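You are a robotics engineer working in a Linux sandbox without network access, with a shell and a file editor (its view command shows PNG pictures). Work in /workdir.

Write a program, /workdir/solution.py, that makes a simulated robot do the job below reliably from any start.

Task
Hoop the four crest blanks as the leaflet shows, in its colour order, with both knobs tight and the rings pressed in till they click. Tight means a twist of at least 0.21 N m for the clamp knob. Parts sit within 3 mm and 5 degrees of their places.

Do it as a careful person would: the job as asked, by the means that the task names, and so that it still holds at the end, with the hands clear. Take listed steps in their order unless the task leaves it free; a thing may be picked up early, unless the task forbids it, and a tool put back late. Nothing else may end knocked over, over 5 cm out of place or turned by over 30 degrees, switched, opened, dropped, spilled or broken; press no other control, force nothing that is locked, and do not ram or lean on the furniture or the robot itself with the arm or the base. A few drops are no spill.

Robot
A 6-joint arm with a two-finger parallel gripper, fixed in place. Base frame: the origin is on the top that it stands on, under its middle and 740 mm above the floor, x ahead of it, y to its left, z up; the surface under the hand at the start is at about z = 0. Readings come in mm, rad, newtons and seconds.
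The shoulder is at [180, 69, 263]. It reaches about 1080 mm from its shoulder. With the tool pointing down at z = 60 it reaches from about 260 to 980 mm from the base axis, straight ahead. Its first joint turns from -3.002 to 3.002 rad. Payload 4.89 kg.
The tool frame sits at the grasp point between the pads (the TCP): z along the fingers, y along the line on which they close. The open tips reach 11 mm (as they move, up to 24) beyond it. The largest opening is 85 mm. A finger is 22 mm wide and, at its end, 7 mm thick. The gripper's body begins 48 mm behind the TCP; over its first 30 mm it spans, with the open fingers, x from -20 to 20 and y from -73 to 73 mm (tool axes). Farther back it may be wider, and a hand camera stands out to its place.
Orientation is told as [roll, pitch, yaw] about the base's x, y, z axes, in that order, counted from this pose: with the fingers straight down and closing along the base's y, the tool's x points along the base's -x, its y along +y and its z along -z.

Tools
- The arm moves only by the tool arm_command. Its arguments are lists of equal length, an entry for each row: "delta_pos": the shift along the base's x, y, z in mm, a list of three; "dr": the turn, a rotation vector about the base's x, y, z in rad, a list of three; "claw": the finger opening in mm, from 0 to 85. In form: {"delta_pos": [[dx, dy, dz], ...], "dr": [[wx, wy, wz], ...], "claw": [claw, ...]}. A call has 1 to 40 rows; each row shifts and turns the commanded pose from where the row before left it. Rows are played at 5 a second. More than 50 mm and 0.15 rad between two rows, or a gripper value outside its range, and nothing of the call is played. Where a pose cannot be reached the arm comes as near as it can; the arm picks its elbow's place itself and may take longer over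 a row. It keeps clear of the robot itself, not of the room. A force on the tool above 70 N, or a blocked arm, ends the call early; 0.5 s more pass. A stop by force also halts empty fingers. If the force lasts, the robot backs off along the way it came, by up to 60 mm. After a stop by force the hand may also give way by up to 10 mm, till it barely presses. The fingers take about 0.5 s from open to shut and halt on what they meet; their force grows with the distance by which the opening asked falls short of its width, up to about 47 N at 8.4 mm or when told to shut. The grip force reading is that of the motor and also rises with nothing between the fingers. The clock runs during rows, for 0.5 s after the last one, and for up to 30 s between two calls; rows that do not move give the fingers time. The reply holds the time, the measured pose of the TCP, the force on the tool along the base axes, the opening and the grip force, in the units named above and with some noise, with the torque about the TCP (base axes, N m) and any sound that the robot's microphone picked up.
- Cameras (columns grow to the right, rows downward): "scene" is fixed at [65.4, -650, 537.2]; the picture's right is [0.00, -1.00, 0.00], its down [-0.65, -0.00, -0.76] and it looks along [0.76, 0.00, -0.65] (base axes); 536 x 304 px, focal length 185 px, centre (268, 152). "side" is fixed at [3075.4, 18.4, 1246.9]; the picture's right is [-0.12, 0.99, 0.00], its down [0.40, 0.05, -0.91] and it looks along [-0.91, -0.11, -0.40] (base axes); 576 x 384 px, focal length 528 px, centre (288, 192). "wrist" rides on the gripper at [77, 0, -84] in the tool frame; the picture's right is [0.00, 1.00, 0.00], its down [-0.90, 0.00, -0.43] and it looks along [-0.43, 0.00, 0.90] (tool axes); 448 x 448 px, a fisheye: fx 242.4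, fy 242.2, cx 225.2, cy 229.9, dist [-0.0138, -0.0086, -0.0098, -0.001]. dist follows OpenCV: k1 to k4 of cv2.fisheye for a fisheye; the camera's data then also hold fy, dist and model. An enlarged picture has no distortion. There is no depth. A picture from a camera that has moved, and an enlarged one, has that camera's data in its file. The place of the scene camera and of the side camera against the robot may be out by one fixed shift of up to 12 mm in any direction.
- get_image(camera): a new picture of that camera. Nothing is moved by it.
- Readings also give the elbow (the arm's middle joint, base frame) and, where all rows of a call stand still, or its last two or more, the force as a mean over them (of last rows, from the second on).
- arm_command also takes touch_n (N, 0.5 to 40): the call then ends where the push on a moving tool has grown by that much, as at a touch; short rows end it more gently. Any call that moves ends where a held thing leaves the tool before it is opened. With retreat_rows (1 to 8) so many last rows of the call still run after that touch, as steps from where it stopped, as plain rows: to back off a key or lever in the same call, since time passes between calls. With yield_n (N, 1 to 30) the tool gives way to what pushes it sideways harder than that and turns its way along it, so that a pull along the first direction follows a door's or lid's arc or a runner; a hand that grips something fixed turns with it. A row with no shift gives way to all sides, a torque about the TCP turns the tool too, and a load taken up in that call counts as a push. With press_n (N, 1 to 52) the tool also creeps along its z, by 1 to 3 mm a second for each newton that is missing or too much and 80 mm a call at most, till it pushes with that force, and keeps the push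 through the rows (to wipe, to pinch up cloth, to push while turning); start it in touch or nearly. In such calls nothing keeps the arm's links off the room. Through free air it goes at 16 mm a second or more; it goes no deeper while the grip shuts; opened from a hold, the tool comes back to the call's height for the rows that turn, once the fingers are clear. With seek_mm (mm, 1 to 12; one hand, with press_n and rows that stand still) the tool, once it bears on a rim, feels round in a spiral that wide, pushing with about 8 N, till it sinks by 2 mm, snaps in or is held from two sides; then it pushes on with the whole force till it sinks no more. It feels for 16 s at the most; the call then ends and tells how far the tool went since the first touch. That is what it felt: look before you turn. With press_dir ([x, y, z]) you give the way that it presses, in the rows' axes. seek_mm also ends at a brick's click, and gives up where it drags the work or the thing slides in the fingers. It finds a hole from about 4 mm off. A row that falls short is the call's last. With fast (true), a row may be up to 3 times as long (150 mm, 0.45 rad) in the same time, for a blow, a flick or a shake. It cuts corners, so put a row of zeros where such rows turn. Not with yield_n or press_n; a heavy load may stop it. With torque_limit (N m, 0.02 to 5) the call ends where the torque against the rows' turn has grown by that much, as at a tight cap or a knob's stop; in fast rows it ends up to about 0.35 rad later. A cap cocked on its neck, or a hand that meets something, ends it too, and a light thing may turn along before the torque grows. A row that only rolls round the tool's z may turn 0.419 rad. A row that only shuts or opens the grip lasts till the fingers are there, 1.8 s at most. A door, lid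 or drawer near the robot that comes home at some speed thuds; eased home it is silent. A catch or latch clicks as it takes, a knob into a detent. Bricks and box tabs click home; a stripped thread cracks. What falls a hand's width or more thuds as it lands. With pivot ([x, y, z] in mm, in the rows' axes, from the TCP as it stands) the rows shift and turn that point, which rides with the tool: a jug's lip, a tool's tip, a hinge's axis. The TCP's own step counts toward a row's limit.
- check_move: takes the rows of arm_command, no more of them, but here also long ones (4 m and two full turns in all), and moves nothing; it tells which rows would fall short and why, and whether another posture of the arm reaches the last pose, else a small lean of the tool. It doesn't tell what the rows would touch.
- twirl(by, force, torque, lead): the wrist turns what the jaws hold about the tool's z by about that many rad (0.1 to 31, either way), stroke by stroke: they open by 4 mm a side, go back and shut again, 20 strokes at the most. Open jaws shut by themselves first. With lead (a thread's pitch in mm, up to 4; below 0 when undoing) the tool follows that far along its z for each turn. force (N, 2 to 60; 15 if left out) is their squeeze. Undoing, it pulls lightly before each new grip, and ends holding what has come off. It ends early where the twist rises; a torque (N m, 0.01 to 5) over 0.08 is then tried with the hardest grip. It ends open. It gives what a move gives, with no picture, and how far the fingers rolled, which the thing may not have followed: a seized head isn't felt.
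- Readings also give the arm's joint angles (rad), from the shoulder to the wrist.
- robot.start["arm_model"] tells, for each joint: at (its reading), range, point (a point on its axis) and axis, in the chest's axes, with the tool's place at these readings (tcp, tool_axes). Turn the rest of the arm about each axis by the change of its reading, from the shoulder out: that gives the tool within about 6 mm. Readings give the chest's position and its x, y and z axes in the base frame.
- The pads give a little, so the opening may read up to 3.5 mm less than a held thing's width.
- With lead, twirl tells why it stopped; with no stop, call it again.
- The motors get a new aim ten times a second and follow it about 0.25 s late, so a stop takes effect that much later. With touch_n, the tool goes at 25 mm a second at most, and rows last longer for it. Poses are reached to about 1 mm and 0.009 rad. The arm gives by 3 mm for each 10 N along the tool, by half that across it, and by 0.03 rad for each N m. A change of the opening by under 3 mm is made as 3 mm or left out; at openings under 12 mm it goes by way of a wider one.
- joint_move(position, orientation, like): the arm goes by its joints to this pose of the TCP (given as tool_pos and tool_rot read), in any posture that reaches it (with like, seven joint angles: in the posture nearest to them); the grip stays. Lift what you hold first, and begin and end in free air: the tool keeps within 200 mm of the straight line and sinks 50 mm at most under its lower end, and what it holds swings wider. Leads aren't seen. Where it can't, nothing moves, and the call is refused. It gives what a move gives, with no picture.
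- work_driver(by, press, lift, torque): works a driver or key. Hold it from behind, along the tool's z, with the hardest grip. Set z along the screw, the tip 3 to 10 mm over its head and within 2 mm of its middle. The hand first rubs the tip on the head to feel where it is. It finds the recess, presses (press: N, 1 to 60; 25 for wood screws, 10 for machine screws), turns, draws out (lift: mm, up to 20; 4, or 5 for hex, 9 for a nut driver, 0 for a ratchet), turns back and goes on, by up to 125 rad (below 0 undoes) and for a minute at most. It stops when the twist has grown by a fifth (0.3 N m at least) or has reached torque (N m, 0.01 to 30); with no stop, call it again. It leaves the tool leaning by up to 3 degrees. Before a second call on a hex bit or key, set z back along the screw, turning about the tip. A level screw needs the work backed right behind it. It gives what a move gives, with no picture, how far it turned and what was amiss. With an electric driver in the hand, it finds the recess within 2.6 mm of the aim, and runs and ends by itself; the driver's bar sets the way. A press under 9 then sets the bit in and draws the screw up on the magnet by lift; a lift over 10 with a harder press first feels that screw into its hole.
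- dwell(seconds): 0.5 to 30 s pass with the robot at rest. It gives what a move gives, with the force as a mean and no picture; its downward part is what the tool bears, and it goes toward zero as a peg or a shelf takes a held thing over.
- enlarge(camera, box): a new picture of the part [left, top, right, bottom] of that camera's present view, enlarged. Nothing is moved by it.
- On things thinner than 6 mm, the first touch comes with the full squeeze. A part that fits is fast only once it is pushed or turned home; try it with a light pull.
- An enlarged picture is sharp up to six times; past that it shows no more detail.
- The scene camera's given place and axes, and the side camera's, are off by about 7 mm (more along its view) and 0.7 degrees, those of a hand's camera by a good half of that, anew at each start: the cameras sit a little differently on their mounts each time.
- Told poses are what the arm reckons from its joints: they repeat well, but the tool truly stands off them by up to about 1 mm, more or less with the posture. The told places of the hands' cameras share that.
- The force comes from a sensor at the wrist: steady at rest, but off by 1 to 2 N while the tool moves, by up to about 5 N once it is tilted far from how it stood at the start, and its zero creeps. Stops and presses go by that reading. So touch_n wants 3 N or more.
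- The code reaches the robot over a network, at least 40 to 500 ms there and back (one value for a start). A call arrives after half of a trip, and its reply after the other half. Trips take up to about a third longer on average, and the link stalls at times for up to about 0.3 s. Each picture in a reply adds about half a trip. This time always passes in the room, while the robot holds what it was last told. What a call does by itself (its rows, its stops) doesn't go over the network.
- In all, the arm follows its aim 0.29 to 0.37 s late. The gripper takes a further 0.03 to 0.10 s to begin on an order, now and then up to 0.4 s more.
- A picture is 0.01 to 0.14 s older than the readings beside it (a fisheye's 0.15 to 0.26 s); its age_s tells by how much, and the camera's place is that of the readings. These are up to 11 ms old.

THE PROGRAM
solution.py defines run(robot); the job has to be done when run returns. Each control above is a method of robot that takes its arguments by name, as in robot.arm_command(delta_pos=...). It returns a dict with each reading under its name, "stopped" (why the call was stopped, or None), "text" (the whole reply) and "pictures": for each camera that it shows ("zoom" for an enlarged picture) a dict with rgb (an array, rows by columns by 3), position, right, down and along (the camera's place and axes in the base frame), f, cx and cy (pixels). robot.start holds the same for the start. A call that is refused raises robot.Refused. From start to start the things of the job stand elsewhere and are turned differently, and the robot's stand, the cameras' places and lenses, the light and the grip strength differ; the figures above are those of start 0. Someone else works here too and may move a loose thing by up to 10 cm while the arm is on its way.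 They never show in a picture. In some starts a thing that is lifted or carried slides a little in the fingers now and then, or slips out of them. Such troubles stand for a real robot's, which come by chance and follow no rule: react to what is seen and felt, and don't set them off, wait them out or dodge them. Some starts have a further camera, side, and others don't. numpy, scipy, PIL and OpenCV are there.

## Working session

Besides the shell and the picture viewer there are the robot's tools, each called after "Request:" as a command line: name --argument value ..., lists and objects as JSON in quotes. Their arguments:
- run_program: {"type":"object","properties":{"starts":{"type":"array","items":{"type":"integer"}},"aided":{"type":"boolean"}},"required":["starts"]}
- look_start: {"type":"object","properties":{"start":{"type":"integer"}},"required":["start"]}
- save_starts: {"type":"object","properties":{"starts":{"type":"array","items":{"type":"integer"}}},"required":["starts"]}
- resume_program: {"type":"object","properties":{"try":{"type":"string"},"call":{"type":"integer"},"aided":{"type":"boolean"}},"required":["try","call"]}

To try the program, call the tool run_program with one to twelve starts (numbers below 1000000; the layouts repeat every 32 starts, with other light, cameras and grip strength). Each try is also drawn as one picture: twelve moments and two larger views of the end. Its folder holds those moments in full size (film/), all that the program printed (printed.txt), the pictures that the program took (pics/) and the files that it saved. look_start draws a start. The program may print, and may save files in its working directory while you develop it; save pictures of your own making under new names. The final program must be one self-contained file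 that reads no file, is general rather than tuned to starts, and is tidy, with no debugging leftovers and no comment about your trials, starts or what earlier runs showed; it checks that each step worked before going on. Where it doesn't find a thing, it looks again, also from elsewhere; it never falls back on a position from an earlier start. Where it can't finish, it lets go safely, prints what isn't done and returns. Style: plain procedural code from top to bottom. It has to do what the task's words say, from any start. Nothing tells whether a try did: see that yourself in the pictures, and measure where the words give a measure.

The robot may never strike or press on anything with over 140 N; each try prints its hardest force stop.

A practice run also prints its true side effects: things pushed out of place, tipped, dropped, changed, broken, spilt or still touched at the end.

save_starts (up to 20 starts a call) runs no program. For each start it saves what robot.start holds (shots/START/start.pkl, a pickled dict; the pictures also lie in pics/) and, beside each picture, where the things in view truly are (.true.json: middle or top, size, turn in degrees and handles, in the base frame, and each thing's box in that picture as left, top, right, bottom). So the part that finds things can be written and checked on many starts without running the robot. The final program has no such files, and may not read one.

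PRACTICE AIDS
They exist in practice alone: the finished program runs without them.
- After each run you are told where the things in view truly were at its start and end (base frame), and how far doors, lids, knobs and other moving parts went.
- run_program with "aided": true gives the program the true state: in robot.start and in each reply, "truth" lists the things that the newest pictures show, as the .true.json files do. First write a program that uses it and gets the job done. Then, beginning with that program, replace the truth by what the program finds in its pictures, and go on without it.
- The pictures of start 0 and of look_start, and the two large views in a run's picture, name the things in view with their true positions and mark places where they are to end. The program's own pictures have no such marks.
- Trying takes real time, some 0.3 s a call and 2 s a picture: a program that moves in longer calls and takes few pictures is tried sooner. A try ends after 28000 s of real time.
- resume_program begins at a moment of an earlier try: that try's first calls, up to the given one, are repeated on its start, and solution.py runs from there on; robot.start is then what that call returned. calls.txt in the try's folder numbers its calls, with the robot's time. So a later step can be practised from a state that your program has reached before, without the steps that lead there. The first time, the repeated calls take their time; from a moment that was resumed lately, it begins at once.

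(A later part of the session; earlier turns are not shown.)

```bash
cd /workdir && cat src/a_head.py src/b_geom.py src/c_move.py
```

```text
"""Hoops four crest blanks: frame onto the plate, two knobs, backings, blanks in the leaflet's order, rings.

Lengths are in mm and angles in rad. A pose is a pair (rotation matrix, position). The plate's and the
frame's own axes have x along them, y toward the fence and z up. A hand's yaw points from its camera to
its fingers.
"""
import contextlib
import itertools

import cv2
import numpy as np
from scipy import ndimage
from scipy.optimize import least_squares
from scipy.spatial.transform import Rotation

UP = np.array([0.0, 0.0, 1.0])
WRIST_LENGTH, WRIST_LINK, WRIST_NEAREST, ELBOW_BACK = 242.0, 100.0, 290.0, 30.0
FOREARM_ASIDE, CLEAR_HEIGHT = 127.0, 45.0
HAND_CORNERS = [(x, side * y, z) for x, y, z in ((20, 73, 40), (-20, 73, 40), (-105, 25, 70), (11, 40, -20), (-11, 40, -20))
                for side in (1, -1)]

PLATE_TOP, STUD_TOP, FENCE_TOP = 12.0, 25.0, 20.0
STUDS = [np.array([x, 12.0, 0.0]) for x in (-168.0, 168.0)]
SOCKETS = [np.array([x, 0.0, 0.0]) for x in (-102.0, -34.0, 34.0, 102.0)]
FRAME_THICK, COLLAR_TOP = 5.0, 15.0
FLOOR = PLATE_TOP + FRAME_THICK
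POST_TOP, RING_TOP, KNOB_TOP = 19.0, 37.0, 39.0
KNOB_TORQUE, THREAD_PITCH = 0.3, 1.25
NUDGES = [0.7 * np.array([x, y, 0]) for x, y in ((0, 0), (1, 0), (-1, 0), (0.5, 0.9), (0.5, -0.9), (-0.5, 0.9), (-0.5, -0.9),
                                                 (2, 0), (-2, 0), (1.5, 0.9), (1.5, -0.9), (-1.5, 0.9), (-1.5, -0.9))]
TRIES = 6
LEAFLET_LEAN, DRAWING_HEIGHT, LEAFLET_ROOM = np.radians(30), 59.0, 20.0

# Round parts. rests: the heights that one may lie at, the usual one first. rims: the radii that show from afar.
# edges: each with its radius, its depth under the top, and between which facings toward the eye it shows.
# face: the band of radii that has its colour. hold: how far under its top it is held, and how far up the fingers.
PARTS = {
    "knob": {"width": 31.5, "height": 22.0, "rests": (0.0, PLATE_TOP, FLOOR), "rims": (15.3,), "flutes": 1.05,
             "edges": ((4.27, 0, -1, 1), (15.5, 0, -1, -0.3), (15.5, 0, 0.25, 1), (16.0, 0.75, -0.3, 1), (15.9, 18, 0.2, 1)),
             "face": (6, 13), "hold": (6.0, 7.0), "claw": 20.0},
    "backing": {"width": 44.0, "height": 2.0, "rests": (POST_TOP, 0.0, 10.0), "rims": (22.0,), "flutes": 0,
                "edges": ((21.85, 0, -1, 1), (21.75, 2, 0.2, 1)),
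                "face": (0, 19.5), "hold": (1.0, 3.5), "claw": 40.0},
    "blank": {"width": 44.0, "height": 3.0, "rests": (POST_TOP, 0.0, 10.0), "rims": (22.0,), "flutes": 0,
              "edges": ((19.5, 0, -1, 1), (21.9, 0, -1, 1), (21.9, 3, 0.2, 1)),
              "face": (0, 17), "hold": (1.5, 4.0), "claw": 40.0},
    "ring": {"width": 52.0, "height": 15.0, "rests": (0.0, PLATE_TOP), "rims": (18.2, 25.0), "flutes": 0,
             "edges": ((18.2, 0, -1, 1), (18.3, 15, -1, -0.2)),
             "face": (19.5, 23.5), "hold": (4.0, 4.0), "claw": 44.0},
}

state = {}


class Trouble(Exception):
    """A step that can't be finished."""


# ---------------------------------------------------------------- geometry

def wrap(angle):
    return (angle + np.pi) % (2 * np.pi) - np.pi


def unit(vector):
    return vector / np.linalg.norm(vector, axis=-1, keepdims=True)


def turn(yaw):
    return Rotation.from_rotvec(UP * yaw).as_matrix()


def yaw_of(rotation):
    return np.arctan2(rotation[1, 0] - rotation[0, 1], rotation[0, 0] + rotation[1, 1])


def lean_of(rotation):
    """The rotation vector, in the turned axes, of the tilt that is left when the yaw is taken out."""
    return Rotation.from_matrix(turn(-yaw_of(rotation)) @ rotation).as_rotvec()


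def leaning(yaw, angle):
    """A hand's rotation with the fingers pointing forward by this angle, and closing level."""
    return turn(yaw) @ Rotation.from_rotvec([0, -angle, 0]).as_matrix()


def tilt_of(rotation):
    return np.arccos(np.clip(rotation[2, 2], -1, 1))


def at_height(point, z):
    return np.array([point[0], point[1], z], float)


def gap(a, b):
    return np.hypot(a[0] - b[0], a[1] - b[1])


def outward(pose, points):
    return np.asarray(points, float) @ pose[0].T + pose[1]


def inward(pose, points):
    return (np.asarray(points, float) - pose[1]) @ pose[0]


def relative(pose, other):
    """The other pose in this one's axes."""
    return pose[0].T @ other[0], inward(pose, other[1])


def carried(pose, other):
    """The pose in the room of one that is given in this one's axes."""
    return pose[0] @ other[0], outward(pose, other[1])


def grid(xs, ys, z):
    x, y = np.meshgrid(xs, ys)
    return np.stack([x, y, np.full(x.shape, float(z))], -1)


def tip_reach(opening):
    """How far the finger tips stand beyond the TCP."""
    return np.sqrt(57.0 ** 2 - (opening / 2 - 5) ** 2) - 32.9


# ---------------------------------------------------------------- moving

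def call(control, **arguments):
    try:
        return getattr(state["robot"], control)(**arguments)
    except state["robot"].Refused as refusal:
        raise Trouble(refusal) from refusal


def read_arm(model):
    """Takes the place of the first joint and the arm's measures from the robot's own model."""
    points = np.array(model["point"], float)
    local = (points - points[0]) @ turn(model["at"][0])
    state["pivot"] = points[0]
    state["aside"] = local[6, 1]
    state["links"] = [np.linalg.norm((local[b] - local[a])[[0, 2]]) for a, b in ((2, 3), (3, 4))]
    state["shoulder"] = state["now"]["chest position"][2]


def hand():
    return Rotation.from_euler("xyz", state["now"]["tool_rot"]).as_matrix(), np.array(state["now"]["tool_pos"], float)


def heading(point):
    """The first joint's angle that puts the hand over this point."""
    x, y = (point - state["pivot"])[:2]
    return np.arctan2(y, x) - np.arcsin(min(1.0, state["aside"] / np.hypot(x, y)))


def farthest(z):
    """How far from the first joint the hand gets at this height, pointing down."""
    above = z + WRIST_LENGTH - state["shoulder"]
    return np.hypot(np.sqrt((sum(state["links"]) - 8) ** 2 - above ** 2) + WRIST_LINK, state["aside"])


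def nearest(z):
    """How near it may come at this height without the elbow going back toward the wall."""
    upper, fore = state["links"]
    under_elbow = min(fore, state["shoulder"] + upper - z - WRIST_LENGTH)
    return max(WRIST_NEAREST, np.hypot(np.sqrt(fore ** 2 - under_elbow ** 2) + WRIST_LINK - ELBOW_BACK, state["aside"]))


def between(point, least, most):
    """The point, moved toward or away from the first joint until its distance lies between these."""
    away = at_height(point - state["pivot"], 0)
    return at_height(state["pivot"] + unit(away) * np.clip(np.linalg.norm(away), least, most), point[2])


def within_reach(point):
    return between(point, nearest(point[2]) + 10, farthest(point[2]) - 15)


def reachable(position, rotation):
    wrist = position + WRIST_LENGTH * rotation[:, 2]
    most = farthest(wrist[2] - WRIST_LENGTH) - WRIST_LINK * (1 - rotation[2, 2]) - 6
    return WRIST_NEAREST < gap(wrist, state["pivot"]) < most and abs(wrap(yaw_of(rotation) - heading(wrist))) < 2.65


def leaflet_room(points):
    """How far these points are from the leaflet; below zero under its slope."""
    x, y, z = np.moveaxis(inward(state["leaflet"], points), -1, 0)
    sin, cos = np.sin(LEAFLET_LEAN), np.cos(LEAFLET_LEAN)
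    beyond = np.stack([np.abs(x) - 212, z * sin - y * cos, y * sin + z * cos - 306])
    return np.linalg.norm(np.maximum(beyond, 0), axis=0) + np.minimum(beyond.max(0), 0)


def arm_room(position, rotation):
    """How far the arm's links and the hand's corners stay from the leaflet with the hand at this pose."""
    wrist = position + WRIST_LENGTH * rotation[:, 2]
    aside = turn(heading(wrist))[:, 1]
    knuckle = wrist - WRIST_LINK * unit(np.cross(aside, rotation[:, 2]))
    shoulder = at_height(state["pivot"], state["shoulder"]) + state["aside"] * aside
    (upper, fore), span = state["links"], np.linalg.norm(knuckle - shoulder)
    bend = np.arccos(min(1.0, (upper ** 2 + span ** 2 - fore ** 2) / (2 * upper * span)))
    elbow = shoulder + upper * Rotation.from_rotvec(-bend * aside).apply(unit(knuckle - shoulder))
    chain = np.c_[[shoulder + 24 * aside, shoulder, elbow, elbow - FOREARM_ASIDE * aside, knuckle - (FOREARM_ASIDE + 20) * aside,
                   knuckle, wrist, position + 100 * rotation[:, 2]], [55, 50, 52, 45, 40, 40, 40, 40]]
    balls = np.linspace(chain[:-1], chain[1:], 20)
    corners = outward((rotation, position), HAND_CORNERS)
    return min((leaflet_room(balls[..., :3]) - balls[..., 3]).min(), leaflet_room(corners).min())


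def play(shifts, turns, **options):
    """Plays rows and keeps track of the commanded pose; after a stop that is the measured one."""
    for first in range(0, len(shifts), 40):
        shift, spin = np.array(shifts[first:first + 40], float), np.array(turns[first:first + 40], float)
        reply = call("arm_command", delta_pos=shift.tolist(), dr=spin.tolist(), claw=[float(state["claw"])] * len(shift),
                     **options)
        state["now"] = reply
        rotation, position = state["aim"]
        for step in spin:
            rotation = Rotation.from_rotvec(step).as_matrix() @ rotation
        state["aim"] = rotation, position + shift.sum(0)
        if reply["stopped"] or "press_n" in options or "out of reach" in reply["text"]:
            state["aim"] = hand()
            break
    return reply


def rows_through(poses, step, turn_step):
    """The shifts and turns that lead round the base through these poses, the way that the last joint allows."""
    joints = state["now"]["joint angles"]
    facing, wound = joints[0], joints[0] - joints[6]
    yaw_from = wound + wrap(yaw_of(state["aim"][0]) - wound)
    shifts, turns = [], []
    for (start_rotation, start), (rotation, position) in zip([state["aim"]] + poses, poses):
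        facing += wrap(heading(position + WRIST_LENGTH * rotation[:, 2]) - facing)
        yaw_to = facing + wrap(yaw_of(rotation) - facing)
        lean_from, lean_to = lean_of(start_rotation), lean_of(rotation)
        a, b = (complex(*(point - state["pivot"])[:2]) for point in (start, position))
        length = np.linalg.norm([abs(b) - abs(a), np.angle(b / a) * max(abs(a), abs(b)), position[2] - start[2]])
        angle = abs(yaw_to - yaw_from) + np.linalg.norm(lean_to - lean_from)
        parts = np.linspace(0, 1, int(max(1, np.ceil(length / step), np.ceil(angle / turn_step))) + 1)
        places = (abs(a) + parts * (abs(b) - abs(a))) * np.exp(1j * (np.angle(a) + parts * np.angle(b / a)))
        rotations = (Rotation.from_rotvec(np.outer(yaw_from + parts * (yaw_to - yaw_from), UP))
                     * Rotation.from_rotvec(lean_from + np.outer(parts, lean_to - lean_from)))
        shifts.append(np.diff(np.stack([places.real, places.imag, parts * (position[2] - start[2])], 1), axis=0))
        turns.append((rotations[1:] * rotations[:-1].inv()).as_rotvec())
        yaw_from = yaw_to
    return np.vstack(shifts), np.vstack(turns)


def move(position, rotation=None, step=45.0, **options):
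    """Moves to the pose. With no options, it lets the arm settle there and takes a stop for trouble."""
    rows = rows_through([(state["aim"][0] if rotation is None else rotation, position)], step, 0.14)
    reply = play(*(np.vstack([part, np.zeros((0 if options else 2, 3))]) for part in rows), **options)
    if not options:
        if reply["stopped"] and state["held"] is None and "left the tool" in reply["stopped"]:
            return move(position, rotation, step)
        if reply["stopped"]:
            raise Trouble(reply["stopped"])
        askew, off = relative(state["aim"], hand())
        if np.abs(off).max() > 1.2 or Rotation.from_matrix(askew).magnitude() > 0.015:
            state["aim"] = hand()
    return reply


def go(position, rotation=None):
    """A move that has to arrive."""
    rotation = state["aim"][0] if rotation is None else rotation
    for _ in range(3):
        move(position, rotation)
        askew, off = relative((rotation, position), hand())
        if np.linalg.norm(off) < 2.2 and Rotation.from_matrix(askew).magnitude() < 0.02:
            return
    raise Trouble("the hand did not get to " + str(np.round(position)))


def settle(position, rotation):
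    """Goes to the pose as closely as the arm's steps of a millimetre allow."""
    go(position, rotation)
    short = (position - hand()[1]) * [1, 1, 0]
    if np.abs(short).max() > 0.7:
        move(state["aim"][1] + np.round(0.8 * short))


def feel_down(z, step, force):
    """Lowers the hand to this height at most. Tells whether it touched something."""
    stopped = move(at_height(state["aim"][1], z), step=step, touch_n=force)["stopped"]
    if stopped and "force" not in stopped:
        raise Trouble(stopped)
    return bool(stopped)


def rise(z):
    if state["aim"][1][2] < z - 0.5:
        move(at_height(state["aim"][1], z))


def clear_level():
    """The height of the TCP at which the hand and what it holds pass over everything on the table."""
    if state["held"] is None:
        return CLEAR_HEIGHT + 30
    return CLEAR_HEIGHT + state["held"]["below"]


def open_space(point):
    """The nearest place that is well clear of the leaflet and of both ends of the arm's reach."""
    if state["plate"] is not None:
        point = outward(state["plate"], np.minimum(inward(state["plate"], point), [np.inf, 60, np.inf]))
    return between(point, 390, 870)


def route(position, rotation):
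    """The poses that lead over the things on the table to this one; the hand turns only in open space."""
    start_rotation, start = state["aim"]
    start = at_height(start, max(start[2], clear_level()))
    poses = [(start_rotation, start)]
    if gap(start, position) > 30 or Rotation.from_matrix(rotation @ start_rotation.T).magnitude() > 0.2:
        poses += [(start_rotation, open_space(start)), (rotation, open_space(position))]
    return poses + [(rotation, position)]


def travel(position, rotation):
    for way_rotation, way_point in route(position, rotation)[:-1]:
        if min(np.linalg.norm(way_point - point) for point in (state["aim"][1], position)) > 3:
            move(way_point, way_rotation)
    go(position, rotation)


def can_reach(position, rotation):
    """Asks the arm whether it can travel to above this pose and go down to it, with a little to spare."""
    position = position + 4 * unit(position - open_space(position) + 1e-6 * UP)
    shifts, turns = rows_through(route(at_height(position, clear_level()), rotation) + [(rotation, position)], 150, 0.45)
    return "fall short" not in call("check_move", delta_pos=shifts.tolist(), dr=turns.tolist(),
                                    claw=[state["claw"]] * len(shifts))["text"]


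def stand_at(point, rotation):
    """Goes to the nearest place in reach to look from; it leaves the table by way of open space."""
    point = within_reach(point)
    if state["aim"][1][2] < 150:
        rise(clear_level())
        way_point = open_space(state["aim"][1])
        if gap(way_point, state["aim"][1]) > 3:
            move(way_point)
    move(point, rotation)


def set_claw(opening):
    state["claw"] = opening
    return play(np.zeros((3, 3)), np.zeros((3, 3)))
```

```bash
cd /workdir && cat src/h_grip.py
```

```text
# ---------------------------------------------------------------- handling round parts

def grip_point(kind, angle):
    """Where a part's axis is to pass between the fingers: with a leaning hand, nearer to their lower corner."""
    return np.array([-np.clip(15 * angle, -5, 5), 0, PARTS[kind]["hold"][1] - tip_reach(PARTS[kind]["width"])])


def grasp_position(kind, pose, rotation):
    angle = lean_of(pose[0].T @ rotation)[1]
    return outward(pose, -UP * PARTS[kind]["hold"][0]) - rotation @ grip_point(kind, -angle)


def plate_relief():
    """Points all over the top of the plate and of what is fixed on it."""
    points = grid(np.arange(-216, 217, 1.5), np.arange(-45, 46, 1.5), 0).reshape(-1, 3)
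    x, y, _ = points.T
    layers = [(np.abs(y) < 14, 4), (np.abs(x) < 195, PLATE_TOP), ((np.abs(x) < 130) & (np.abs(y - 35) < 5), FENCE_TOP),
              ((np.abs(x) < 186) & (np.abs(y) < 29), FLOOR)]
    layers += [(gap(points.T, stud) < 4, STUD_TOP) for stud in STUDS]
    layers += [((np.abs(gap(points.T, socket) - 24.3) < 1.7) & (np.abs(x - socket[0]) > 13), PLATE_TOP + COLLAR_TOP)
               for socket in SOCKETS]
    room = outward(state["plate"], points)
    layers += [(gap(room.T, place) < PARTS[kind]["width"] / 2, z)
               for kind, z in (("knob", KNOB_TOP), ("ring", RING_TOP)) for place in state["placed"][kind]]
    room[:, 2] = np.max([covered * z for covered, z in layers], 0)
    return room


def obstacles(kind, pose):
    """Points on the tops of the things round a part that stand higher than its lowest point."""
    top, radius = pose[1], PARTS[kind]["width"] / 2
    spots = [plate_relief(), state["clutter"][gap(state["clutter"].T, top) > radius + 7]]
    spots += [arc(other["top"], PARTS[other["kind"]]["width"] / 2, 80)[0] for other in state["loose"]
              if gap(other["top"], top) > 25 and other["score"] > 0.5]
    spots = np.concatenate(spots)
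    lowest = outward(pose, arc(-UP * PARTS[kind]["height"], radius, 24)[0])[:, 2].min()
    return spots[(gap(spots.T, top) < radius + 35) & (spots[:, 2] > lowest + 2.5)]


def grasp_rotation(kind, pose):
    """The hand's best rotation for taking a part: room for the fingers and the arm, little lean."""
    top, width = pose[1], PARTS[kind]["width"]
    near = obstacles(kind, pose)
    failed = [yaw for place, yaw in state["misses"] if gap(place, top) < 20]
    ranked = []
    for swing, angle in itertools.product(np.arange(-2.55, 2.6, 0.15), np.linspace(-0.55, 0.55, 23)):
        rotation = pose[0] @ leaning(heading(top) + swing, angle)
        position = grasp_position(kind, pose, rotation)
        if not (reachable(position, rotation) and reachable(at_height(position, clear_level()), rotation)):
            continue
        x, y, z = inward((rotation, position), near).T
        beyond = np.stack([np.abs(x) - 11, np.abs(np.abs(y) - width / 2 - 7) - 6, -tip_reach(width) - z])
        room = np.linalg.norm(np.maximum(beyond, 0), axis=0)
        again = sum(abs(np.sin(yaw - yaw_of(rotation))) < 0.4 for yaw in failed)
        cost = 0.1 * (room == 0).sum() - room.min(initial=8) - min(arm_room(position, rotation), LEAFLET_ROOM)
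        ranked.append((cost + 25 * abs(angle) + 0.7 * abs(swing) + 4 * again + 20 * abs(rotation[2, 1]), rotation))
    for _, rotation in sorted(ranked, key=lambda entry: entry[0])[:120]:
        if can_reach(grasp_position(kind, pose, rotation), rotation):
            return rotation
    raise Trouble("the " + kind + " is out of reach")


def measure(views, kind, guesses, span):
    """A round part's pose from close pictures; None if it is not there. Of two equal fits the less tilted is taken."""
    outline = round_outline(kind)
    if PARTS[kind]["flutes"]:
        guesses = [(rotation @ turn(k * np.pi / 16), top) for rotation, top in guesses for k in range(4)]
    spots = sorted((spot(views[0], guess, outline, span) for guess in guesses), key=lambda found: -found[1])
    free = range(6 if PARTS[kind]["flutes"] else 5)
    fits = [fit(views[:1], pose, outline, free, (2.0, 1.2, 0.7, 0.7)) for pose, _ in spots[:12]]
    if len(views) > 1:
        fits = [fit(views, pose, outline, free, (3.0, 1.5, 0.7)) for pose, _ in fits]
    pose, share = max(fits, key=lambda found: sum(contrast(view, found[0], outline) for view in views)
                      - 0.06 * tilt_of(found[0][0]))
    print("  measure", kind, f"score {spots[0][1]:.2f} share {share:.2f} contrast {contrast(views[0], pose, outline):.2f}", pose[1], lean_of(pose[0]))  #DEV
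    return pose if share > 0.4 and spots[0][1] > 0.3 else None


def identify(views, kind, tops, span):
    """The pose and the colour of a part that lies level or tilted about one of these points; None if there is none."""
    tilts = [np.zeros(3)] + [angle * turn(way * np.pi / 3)[:, 0] for angle in (0.25, 0.5) for way in range(6)]
    pose = measure(views, kind, [(Rotation.from_rotvec(tilt).as_matrix(), top) for tilt in tilts for top in tops], span)
    if pose is None or tilt_of(pose[0]) > 0.9:
        return None
    patch = grid(np.arange(-24, 25), np.arange(-24, 25), 0)
    colour = looks_like(kind, np.linalg.norm(patch, axis=-1), colours(views[0], outward(pose, patch)) / state["white"])
    return None if colour is None else ((pose[0] @ turn(-yaw_of(pose[0])), pose[1]), colour)


def levelled(kind, pose, eye):
    """The pose set onto the nearest of the part's resting heights, or None if it does not lie level there."""
    part = PARTS[kind]
    z = part["height"] + min(part["rests"], key=lambda rest: abs(rest + part["height"] - pose[1][2]))
    if abs(pose[1][2] - z) < 2.2 + part["height"] / 12 and tilt_of(pose[0]) < 0.12:
        return np.eye(3), seen_at(eye, pose[1], z)
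    return None


def locate(sighting):
    """The exact pose of a sighted part, from above it. One that does not lie level is seen from two places."""
    kind, top = sighting["kind"], sighting["top"]
    heights = [rest + PARTS[kind]["height"] for rest in PARTS[kind]["rests"]]
    views = [close_view(top, 50)]
    found = identify(views, kind, [top] + [at_height(top, z) for z in heights if abs(z - top[2]) > 6], 16)
    if found is not None and levelled(kind, found[0], views[0]["eye"]) is None:
        rotation, position = state["aim"]
        for way in ((1, 0, 0.3), (0, 1, 0.3), (0, -1, 0.3)):
            aside = position + 45 * turn(yaw_of(rotation)) @ way
            if reachable(aside, rotation) and arm_room(aside, rotation) > LEAFLET_ROOM:
                move(aside)
                found = identify(views + [close_view(found[0][1], 50)], kind, [found[0][1]], 6)
                break
    return found and (levelled(kind, found[0], views[0]["eye"]) or found[0])


def search_near(kind, point):
    """Looks closely round the place where a part was last had, and notes such parts as are there."""
    state["claw"] = 85.0
    rotation = turn(yaw_of(state["plate"][0]) + np.pi / 2)
    stand_at(at_height(point + 40 * rotation[:, 0], 150), rotation)
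    view = close_view(at_height(point, 20), 115)
    heights = PARTS[kind]["height"] + np.array([0, 14, 28])
    hints = []
    for z in heights:
        points, scores, _ = chart([view], z, PARTS[kind]["rims"])
        hints += [(scores[cell], seen_at(view["eye"], points[cell], heights[1])) for cell in peaks_of(scores, 0.2)]
    hints = [hint for _, hint in sorted(hints, key=lambda entry: -entry[0])]
    hints = [hint for index, hint in enumerate(hints) if all(gap(hint, other) > 10 for other in hints[:index])]
    for hint in hints[:12][::-1]:
        found = identify([view], kind, [seen_at(view["eye"], hint, z) for z in heights], 9)
        if found is not None and leaflet_room(found[0][1]) > 10:
            (_, top), colour = found
            print("  found near", kind, top, round(tilt_of(found[0][0]), 2))  #DEV
            state["loose"] = [other for other in state["loose"] if gap(other["top"], top) > 20]
            state["loose"].append({"kind": kind, "top": top, "colour": colour, "score": 1.0})


def holds():
    return state["held"] is not None and abs(state["now"]["width"] - state["held"]["width"]) < 2.5


def take(sighting):
    """Picks a sighted part up and lifts it clear."""
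    kind, part = sighting["kind"], PARTS[sighting["kind"]]
    opening = part["width"] + 10
    state["loose"] = [other for other in state["loose"] if gap(other["top"], sighting["top"]) > 20]
    pose = np.eye(3), sighting["top"]
    state["claw"], state["last"] = opening, (kind, sighting["top"])
    rotation = grasp_rotation(kind, pose)
    travel(at_height(grasp_position(kind, pose, rotation), clear_level()), rotation)
    pose = locate(sighting)
    if pose is None:
        state["empty"].append(sighting)
        raise Trouble("no " + kind + " where one was seen")
    if tilt_of(pose[0]) > 0 or np.linalg.norm(pose[1] - sighting["top"]) > 4:
        rotation = grasp_rotation(kind, pose)
        travel(at_height(grasp_position(kind, pose, rotation), clear_level()), rotation)
    position = grasp_position(kind, pose, rotation)
    print("  take", kind, pose[1], "swing", round(wrap(yaw_of(rotation) - heading(position)), 2), "lean", lean_of(rotation))  #DEV
    state["misses"].append((pose[1], yaw_of(rotation)))
    go(at_height(position, position[2] + 20), rotation)
    if feel_down(position[2], 2.5, 4):
        if hand()[1][2] - position[2] + tip_reach(part["width"]) - tip_reach(opening) > sum(part["hold"]) + 1:
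            raise Trouble("a finger met something beside the " + kind)
        move(hand()[1] + UP * (tip_reach(part["width"]) - tip_reach(opening)))
    set_claw(part["claw"])
    if abs(state["now"]["width"] - part["width"]) > 2.5:
        raise Trouble("the " + kind + " was not gripped")
    rim = carried(relative(hand(), pose), (np.eye(3), -UP * part["height"]))[1]
    state["held"] = {"kind": kind, "pose": relative(hand(), pose), "width": state["now"]["width"], "origin": hand(),
                     "opening": opening, "below": max(-rim[2], tip_reach(part["width"]) + 11 * tilt_of(rotation))}
    rise(clear_level())


def hold_over(place, yaws, sweep=0.0):
    """Carries the held part, level, to above the place, with the first yaw from which it can be turned by the sweep."""
    axis = state["held"]["pose"][0][:, 2]

    def pose_at(yaw, z):
        rotation = leaning(yaw, np.arctan2(axis[0], axis[2]))
        return at_height(place - rotation @ state["held"]["pose"][1], z), rotation

    def fault(yaw):
        poses = [pose_at(yaw - part * sweep, clear_level() - 25) for part in np.linspace(0, 1, 9)]
        return 5 * sum(not reachable(*pose) for pose in poses) - min(LEAFLET_ROOM, *(arm_room(*pose) for pose in poses))

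    for yaw in sorted(yaws, key=fault):
        if reachable(*pose_at(yaw, clear_level())) and can_reach(*pose_at(yaw, clear_level() - 30)):
            return travel(*pose_at(yaw, clear_level()))
    raise Trouble("the place is out of reach")


def regard_held():
    """Measures how the part sits between the fingers now."""
    held = state["held"]
    if not holds():
        raise Trouble("the " + held["kind"] + " slipped out")
    guess = carried(hand(), held["pose"])
    view = close_view(guess[1], 42)
    pose = measure([view], held["kind"], [(guess[0], guess[1] + UP * slid) for slid in (0, -2.5, 2.5, -5, 5, 8)], 9)
    if pose is None:
        raise Trouble("the " + held["kind"] + " can't be made out in the fingers")
    pose, rotation, top = relative(hand(), pose), *held["pose"]
    print("  in hand: moved", pose[1] - top, "axis", pose[0][:, 2] - rotation[:, 2], truth_in_hand())  #DEV
    if pose[0][:, 2] @ rotation[:, 2] > np.cos(0.04):
        depth = (pose[1][2] + top[2]) / 2 if abs(pose[1][2] - top[2]) < 1.5 else pose[1][2]
        pose = rotation, seen_at(inward(hand(), view["eye"]), pose[1], depth)
    held["pose"] = pose


def lower_onto(place, nudge, rim, sink, force):
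    """Centres the held part over the nudged place and lowers it until it touches. Gives the height of its underside."""
    held = state["held"]
    place = place + turn(yaw_of(state["aim"][0])) @ nudge
    axis = held["pose"][0][:, 2]
    underside = outward(held["pose"], -UP * PARTS[held["kind"]]["height"])
    rotation = leaning(yaw_of(state["aim"][0]), np.arctan2(axis[0], axis[2]))
    position = at_height(place, rim + 4) - rotation @ underside
    settle(position, rotation)
    print("  settled: off", (outward(hand(), underside) - place)[:2])  #DEV
    if held["kind"] != "knob":
        # A slight tilt about the TCP makes up for what the arm's steps leave over.
        lever, short = hand()[0] @ underside, at_height(place - outward(hand(), underside), 0)
        tilt = np.clip(np.cross(lever, short) / (lever @ lever), -0.03, 0.03) * [1, 1, 0]
        move(state["aim"][1], Rotation.from_rotvec(tilt).as_matrix() @ state["aim"][0])
        print("  tilted: off", (outward(hand(), underside) - place)[:2])  #DEV
    feel_down(position[2] - 4 - sink, 1.0, force)
    print("  lowered: off", (outward(hand(), underside) - place)[:2], "underside", outward(hand(), underside)[2].round(2))  #DEV
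    return outward(hand(), underside)[2]


def release(opening):
    if state["held"] is not None and state["held"]["kind"] in PARTS:
        # A part that has slipped out lies some way back along its path.
        back = at_height(state["held"]["origin"][1] - hand()[1], 0) * (not holds())
        state["last"] = state["held"]["kind"], hand()[1] + back * 40 / max(40, np.linalg.norm(back))
    state["held"] = None
    set_claw(opening)


def let_go():
    """Puts back what the hand still holds, opens it and lifts it clear."""
    if holds():
        rotation, position = state["held"]["origin"]
        with contextlib.suppress(Trouble):
            travel(at_height(position, max(clear_level(), position[2] + 15)), rotation)
        with contextlib.suppress(Trouble):
            feel_down(position[2] - 2, 2.0, 4)
    with contextlib.suppress(Trouble):
        if state["held"] is not None:
            release(state["held"]["opening"])
        elif state["now"]["finger_force"] > 3:
            release(min(85.0, state["now"]["width"] + 6))
        rise(clear_level())
```

```bash
cd /workdir && cat src/i_steps.py src/z_run.py src/zz_dev.py
```

```text
# ---------------------------------------------------------------- the frame

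def frame_views(pose, radius):
    return [close_view(outward(pose, [x, 0, FRAME_THICK]), radius) for x in (-145, 145, -50, 50)]


def across(pose):
    """The hand's rotation that closes along the frame, with the camera away from the leaflet."""
    return pose[0] @ turn(np.pi / 2 * np.sign(pose[0][:, 0] @ state["plate"][0][:, 0]))


def look_at_frame(guess):
    """The frame's pose from above it, with its holes on the side of its y."""
    state["claw"] = 40.0
    travel(at_height(guess[1], 125), turn(yaw_of(across(guess))))
    views = frame_views(guess, 62)
    pose, _ = fit(views, guess, frame_outline, (0, 1, 2, 5), (12, 6), greenness)
    pose, share = fit(views, pose, frame_outline, range(6), (6, 3, 1.5, 1, 1), greenness)
    marks = []
    for side in (1, -1):
        mark = 0.0
        for view, stud in zip(views, STUDS):
            patch = grid(np.arange(-8, 9), np.arange(-8, 9), 0)
            rgb = np.log(colours(view, outward(pose, patch + stud * [1, side, 1] + UP * FRAME_THICK)) + 25)
            radii = np.linalg.norm(patch, axis=-1)
            mark += np.abs(rgb[radii < 3.5] - np.median(rgb[radii > 6], 0)).mean()
        marks.append(mark)
    print("  frame", inward(state["plate"], pose[1]), "yaw", np.degrees(yaw_of(state["plate"][0].T @ pose[0])).round(2), lean_of(pose[0]) * 1e3, f"share {share:.2f}", np.array(marks))  #DEV
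    if share < 0.5 or max(marks) < 2 * min(marks):
        raise Trouble("the frame is not where it was seen")
    return pose if marks[0] > marks[1] else (pose[0] @ turn(np.pi), pose[1])


def frame_seated(pose):
    ends = inward(state["plate"], outward(pose, STUDS)) - STUDS - UP * PLATE_TOP
    return np.abs(ends).max() < 2.5 and tilt_of(pose[0]) < 0.04


def take_frame(pose):
    """Grips the frame by the walls of its two middle collars and lifts it."""
    grips = []
    for angle in sorted(np.linspace(-0.2, 0.2, 9), key=abs):
        rotation = across(pose) @ leaning(0, angle)
        grips.append((outward(pose, UP * (FRAME_THICK + 1.5 + 11 * abs(angle))) + tip_reach(28) * rotation[:, 2], rotation))
    position, rotation = max(grips, key=lambda grip: min(arm_room(*grip), LEAFLET_ROOM))
    go(position + UP * 22, rotation)
    if feel_down(position[2], 2.5, 5) and hand()[1][2] > position[2] + 3:
        raise Trouble("a finger met a collar")
    set_claw(15.0)
    if abs(state["now"]["width"] - 28.2) > 3:
        raise Trouble("the frame was not gripped")
    state["held"] = {"kind": "frame", "pose": relative(hand(), pose), "width": state["now"]["width"], "origin": hand(),
                     "opening": 38.0, "below": tip_reach(28)}
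    rise(clear_level())


def hand_for(pose):
    """The hand's rotation and position that bring the held thing to this pose."""
    rotation = pose[0] @ state["held"]["pose"][0].T
    return rotation, pose[1] - rotation @ state["held"]["pose"][1]


def seat_frame():
    """Turns the held frame round before the plate and lowers it over the studs."""
    plate, held = state["plate"], state["held"]
    turning_place = outward(plate, [0, -40, clear_level()])
    go(turning_place, turn(yaw_of(state["aim"][0])))
    rotation, position = hand_for((plate[0], outward(plate, UP * PLATE_TOP)))
    go(turning_place, rotation)
    for nudge in NUDGES:
        go(at_height(position, clear_level()), rotation)
        guess = carried(hand(), held["pose"])
        pose, share = fit(frame_views(guess, 42), guess, frame_outline, range(6), (8, 4, 2, 1, 0.7), greenness)
        print("  frame in hand", inward(guess, pose[1]), Rotation.from_matrix(guess[0].T @ pose[0]).as_rotvec() * 1e3, f"share {share:.2f}")  #DEV
        if share < 0.5 or not holds():
            raise Trouble("the frame is not in the fingers as it should be")
        held["pose"] = relative(hand(), pose)
        rotation, position = hand_for((plate[0], outward(plate, nudge + UP * PLATE_TOP)))
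        settle(position + UP * (STUD_TOP - PLATE_TOP + 4), rotation)
        feel_down(position[2] - 3, 1.0, 5)
        print("  frame lowered", inward(plate, outward(carried(hand(), held["pose"]), STUDS)).ravel())  #DEV
        if hand()[1][2] < position[2] + 2.5:
            return release(38.0)
    raise Trouble("the frame does not go over the studs")


def mount_frame():
    if state["frame"] is None:
        raise Trouble("the frame was not found")
    pose = look_at_frame(state["frame"])
    if not frame_seated(pose):
        take_frame(pose)
        seat_frame()
        if not frame_seated(look_at_frame((state["plate"][0], outward(state["plate"], UP * PLATE_TOP)))):
            raise Trouble("the frame does not lie on the plate")


def along_plate(place):
    """The two yaws that keep the fingers in the collars' gaps, the handier first."""
    yaw = yaw_of(state["plate"][0])
    return sorted((yaw, yaw + np.pi), key=lambda candidate: abs(wrap(candidate - heading(place))))


def measure_sockets():
    """The middles of the clamped frame's sockets: each is seen from above, and an even row is laid through them."""
    plate = state["plate"]
    state["claw"] = 70.0
    offsets = []
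    for socket in SOCKETS:
        place = outward(plate, socket + UP * FLOOR)
        travel(at_height(place, clear_level()), turn(along_plate(place)[0]))
        pose, share = fit([close_view(place, 45)], (plate[0], outward(plate, UP * PLATE_TOP)), window_outline,
                          (0, 1), (2, 1, 0.6), greenness)
        print("  socket", inward(plate, pose[1]), f"share {share:.2f}")  #DEV
        if share < 0.4 or not frame_seated(pose):
            raise Trouble("a socket can't be made out")
        offsets.append(inward(plate, pose[1]))
    along, sideways, _ = np.transpose(offsets)
    row = np.polyfit([socket[0] for socket in SOCKETS], sideways, 1)
    state["sockets"] = [outward(plate, socket + [along.mean(), np.polyval(row, socket[0]), FLOOR]) for socket in SOCKETS]


# ---------------------------------------------------------------- knobs, discs and rings

def choose(kind, place, count, hue=None):
    """Of the likeliest sightings of a kind, a part that has strayed onto the plate or else the nearest."""
    def doubt(sighting):
        return 0.2 * sum(other["kind"] == kind and gap(other["top"], sighting["top"]) < 15 for other in state["empty"])

    found = [sighting for sighting in state["loose"] if sighting["kind"] == kind
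             and all(gap(sighting["top"], other) > 15 for other in state["placed"][kind])
             and (hue is None or abs(np.angle(hue_of(sighting["colour"]) / hue)) < 0.35)]
    found = sorted(found, key=lambda sighting: doubt(sighting) - sighting["score"])[:count]
    if not found:
        raise Trouble("no " + kind + " was found")
    return min(found, key=lambda sighting: gap(sighting["top"], place) + 1000 * doubt(sighting)
               - 1000 * (np.abs(inward(state["plate"], sighting["top"]))[:2] < [195, 45]).all())


def height_at(place, opening, highest, lowest):
    """Feels with the finger tips for the top of what is at this place, between two heights."""
    rotation = turn(along_plate(place)[0])
    rise(clear_level())
    state["claw"] = opening
    travel(at_height(place, clear_level()), rotation)
    settle(at_height(place, highest + tip_reach(opening)), rotation)
    feel_down(lowest + tip_reach(opening), 1.0, 4)
    print("  height", hand()[1][2] - tip_reach(opening))  #DEV
    return hand()[1][2] - tip_reach(opening)


def knob_top(stud):
    top = height_at(stud, 18.0, STUD_TOP + PARTS["knob"]["height"] + 3, KNOB_TOP - 4)
    rise(clear_level())
    return top


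def start_knob(stud):
    """Turns a knob onto the stud under a light push, until it resists a light pull."""
    take(choose("knob", stud, len(STUDS) - len(state["placed"]["knob"])))
    for nudge in NUDGES:
        hold_over(stud, heading(stud) + np.array([1.3, 1.9, 0.6, 2.4, 0.0]), 18 * 0.14)
        regard_held()
        lower_onto(stud, nudge, STUD_TOP, 4, 4)
        pivot = carried(hand(), state["held"]["pose"])[1] - hand()[1]
        play(np.zeros((18, 3)), np.tile(-0.14 * UP, (18, 1)), press_n=6, press_dir=[0, 0, -1], pivot=pivot.tolist())
        if "force" in (move(hand()[1] + UP * 7, step=1.0, touch_n=9)["stopped"] or ""):
            return release(44.0)
    raise Trouble("the knob does not take the thread")


def fit_knob(index):
    """Screws a knob down until the twist is there, and checks that it has come down on the frame."""
    stud = outward(state["plate"], STUDS[index])
    if index == len(state["placed"]["knob"]):
        start_knob(stud)
        state["placed"]["knob"].append(stud)
    top = knob_top(stud)
    if top < KNOB_TOP - 3:
        state["placed"]["knob"].pop()
        raise Trouble("the knob is not on its stud")
    rotation = turn(heading(stud))
    position = grasp_position("knob", (np.eye(3), at_height(stud, top)), rotation)
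    state["claw"] = 44.0
    settle(position + UP * 20, rotation)
    if feel_down(position[2], 2.5, 4):
        raise Trouble("a finger met the knob")
    for _ in range(5):
        state["now"] = call("twirl", by=25, force=20, torque=KNOB_TORQUE, lead=THREAD_PITCH)
        state["aim"] = hand()
        tight = "torque asked for" in (state["now"]["stopped"] or "")
        if tight:
            break
    set_claw(44.0)
    move(at_height(stud, state["aim"][1][2]), turn(yaw_of(state["aim"][0])))
    if not tight or abs(knob_top(stud) - KNOB_TOP) > 1.7:
        raise Trouble("the knob is not tight")


def put_in_socket(kind, index):
    """Takes a part and lets it go once it is down between the socket's collars."""
    place, rim = state["sockets"][index], PLATE_TOP + COLLAR_TOP
    if kind == "blank":
        take(choose(kind, place, 1, state["order"][index]))
    else:
        take(choose(kind, place, len(SOCKETS) - len(state["placed"][kind])))
    for nudge in NUDGES:
        hold_over(place, along_plate(place))
        regard_held()
        if lower_onto(place, nudge, rim, 5 if kind == "ring" else 11, 3) < rim - 1.7:
            return release(PARTS[kind]["width"] + 4.5)
    raise Trouble("the " + kind + " does not go into its socket")


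def lay_disc(kind, index):
    put_in_socket(kind, index)
    place = state["sockets"][index]
    expected = FLOOR + PARTS["backing"]["height"] + (PARTS["blank"]["height"] if kind == "blank" else 0)
    if abs(height_at(place, 4.0, PLATE_TOP + COLLAR_TOP + 5, expected - 4) - expected) > 1.7:
        raise Trouble("the " + kind + " does not lie flat in its socket")
    state["placed"][kind].append(place)


def fit_ring(index):
    """Sets a ring into its socket and presses on its top with both finger tips, harder and harder, until it clicks."""
    place = state["sockets"][index]
    if index == len(state["placed"]["ring"]):
        put_in_socket("ring", index)
        state["placed"]["ring"].append(place)
    if not RING_TOP - 2 < height_at(place, 32.0, RING_TOP + 12, RING_TOP - 3) < RING_TOP + 4:
        state["placed"]["ring"].pop()
        raise Trouble("the ring does not sit in its socket")
    for pushes in range(1, 13):
        reply = play([-UP, -UP, 0 * UP], np.zeros((3, 3)))
        clicked = any(sound in (reply.get("heard") or "") for sound in ("snap", "click"))
        print("  pressed", hand()[1][2] - tip_reach(32), reply["ft_force"], reply.get("heard"))  #DEV
        if clicked or reply["stopped"] or reply["ft_force"][2] > 52:
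            break
    play([UP * pushes] * 2, np.zeros((2, 3)))
    if not clicked and height_at(place, 32.0, RING_TOP + 8, RING_TOP - 3) > RING_TOP + 0.6:
        raise Trouble("the ring did not click")


# ---------------------------------------------------------------- the job

def get_bearings():
    state["plate"] = find_plate()
    if not calibrate():
        raise Trouble("the fence can't be measured")
    views = look_over_table()
    state["white"] = table_colour(views)
    read_leaflet()
    take_stock(views)


def persist(step, *arguments):
    """Does a step; after trouble it frees the hand, looks over the table and begins the step anew."""
    state["last"] = None
    for attempt in range(TRIES):
        try:
            if attempt and step is not get_bearings:
                take_stock(look_over_table())
            if state["last"] is not None:
                search_near(*state["last"])
            step(*arguments)
            return rise(clear_level())
        except Trouble as trouble:
            print("TROUBLE", step.__name__, arguments, trouble)  #DEV
            if attempt == TRIES - 1:
                raise
            let_go()


def run(robot):
    state.update(robot=robot, now=robot.start, claw=85.0, mount=np.zeros(6), plate=None, held=None, looks=0, misses=[], empty=[],
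                 placed={kind: [] for kind in PARTS})
    state["aim"], state["home"] = hand(), hand()[1]
    read_arm(robot.start["arm_model"])
    lens = corrected(robot.start["pictures"]["wrist"], state["mount"])
    state["lens"] = dict(lens, eye=inward(hand(), lens["eye"]), axes=lens["axes"] @ hand()[0])

    steps = [("finding the plate and reading the leaflet", get_bearings), ("frame", mount_frame)]
    steps += [(f"knob {index + 1}", fit_knob, index) for index in range(2)]
    steps.append(("finding the sockets", measure_sockets))
    steps += [(f"{kind} {index + 1}", lay_disc, kind, index) for kind in ("backing", "blank") for index in range(4)]
    steps += [(f"ring {index + 1}", fit_ring, index) for index in range(4)]

    try:
        while steps:
            print("STEP", steps[0][0], _n[0])  #DEV
            save_point(steps)  #DEV
            persist(*steps[0][1:])
            steps.pop(0)
    except Exception as trouble:
        print(_traceback.format_exc())  #DEV
        print("Stopped:", trouble)
        print("Not done:", ", ".join(step[0] for step in steps))
    let_go()
    with contextlib.suppress(Trouble):
        stand_at(at_height(open_space(hand()[1]), 200), state["aim"][0])
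    print("END")  #DEV

# ---- dev harness
import traceback as _traceback, pickle as _pk, builtins as _bi
_LOG = open('log.txt', 'w')
def print(*a): _bi.print(f"[{state['now']['t']:.0f}]", *a, file=_LOG, flush=True)
np.set_printoptions(suppress=True, precision=2, linewidth=200)
_views = []
_as_view = as_view
def as_view(picture):
    v = _as_view(picture); v['call'] = _n[0]; v['truth'] = _truth[0]; _views.append(v)
    return v
_n = [0]; _truth = [None]
_CALLS = open('calls.log', 'w')
class _Spy:
    def __init__(s, r): s.r = r; s.start = _pk.load(open('/workdir/shots/0/start.pkl', 'rb')) if _RESUME else r.start; s.Refused = r.Refused; _truth[0] = r.start.get('truth')
    def __getattr__(s, name):
        f = getattr(s.r, name)
        def g(**k):
            r = f(**k); _n[0] += 1
            if r.get('truth'): _truth[0] = r['truth']
            o = {a: b for a, b in k.items() if a not in ('delta_pos', 'dr', 'claw')}
            if 'tool_pos' in r:
                skip = ('t', 'tool_pos', 'tool_rot', 'ft_force', 'ft_torque', 'width', 'finger_force', 'joint angles', 'elbow', 'chest position', 'chest axes', 'mean force', "joints allow a turn about the tool's z of")
                extra = ' '.join(l[:110] for l in r['text'].split('\n') if l.split(':')[0] not in skip)
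                d = np.sum(k['delta_pos'], 0).round(1).tolist() if 'delta_pos' in k else ''
                _bi.print(_n[0], r['t'], name[:5], o or '', d, k.get('claw', [''])[-1], '>', r['tool_pos'], r['tool_rot'], 'F', r.get('mean force', r['ft_force']), 'Tz', r['ft_torque'][2], 'w', r['width'], r['finger_force'], extra, file=_CALLS, flush=True)
            else:
                _bi.print(_n[0], name, o, r['text'][:100] if name == 'check_move' else '', file=_CALLS, flush=True)
            return r
        return g
def truth_in_hand():
    if not _truth[0]: return ''
    t = min((t for t in _truth[0] if 'centre' in t), key=lambda t: np.linalg.norm(np.array(t['centre']) - hand()[1] + [0, 0, 15]))
    mine = outward(carried(hand(), state['held']['pose']), -UP * PARTS[state['held']['kind']]['height'] / 2)
    return f"TRUTH {t['name']} {(np.array(t['centre']) - mine) @ hand()[0]} tilt {t['tilt']}"
_RESUME = None
def save_point(steps):
    global _RESUME
    if _RESUME:
        d = _pk.load(open(_RESUME, 'rb')); _RESUME = None
        keep = {k: state[k] for k in ('robot',)}
        state.update(d['state']); state.update(keep); del steps[:len(steps) - d['left']]; _n[0] = d['call']
        print('RESUMED', steps[0][0])
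    _pk.dump(dict(state={k: v for k, v in state.items() if k != 'robot'}, left=len(steps), call=_n[0]), open(f'point_{_n[0]}.pkl', 'wb'))
_poses = []
_play = play
def play(shifts, turns, **options):
    r, p = state['aim']
    for a, b in zip(shifts, turns):
        r, p = Rotation.from_rotvec(b).as_matrix() @ r, p + a
        if np.any(a) or np.any(b): _poses.append((_n[0] + 1, r, p))
    return _play(shifts, turns, **options)
def _rooms():
    if state.get('leaflet') is None: return
    low = {}
    for n, r, p in _poses: low[n] = min(low.get(n, 1e9), arm_room(p, r))
    print('ROOM', [(n, round(v)) for n, v in sorted(low.items(), key=lambda e: e[1])[:6]])
_run = run
def run(robot):
    try:
        _run(_Spy(robot))
    finally:
        _rooms()
        _pk.dump(dict(views=_views, state={k: v for k, v in state.items() if k != 'robot'}, truth0=robot.start.get('truth')), open('dump.pkl', 'wb'))
```

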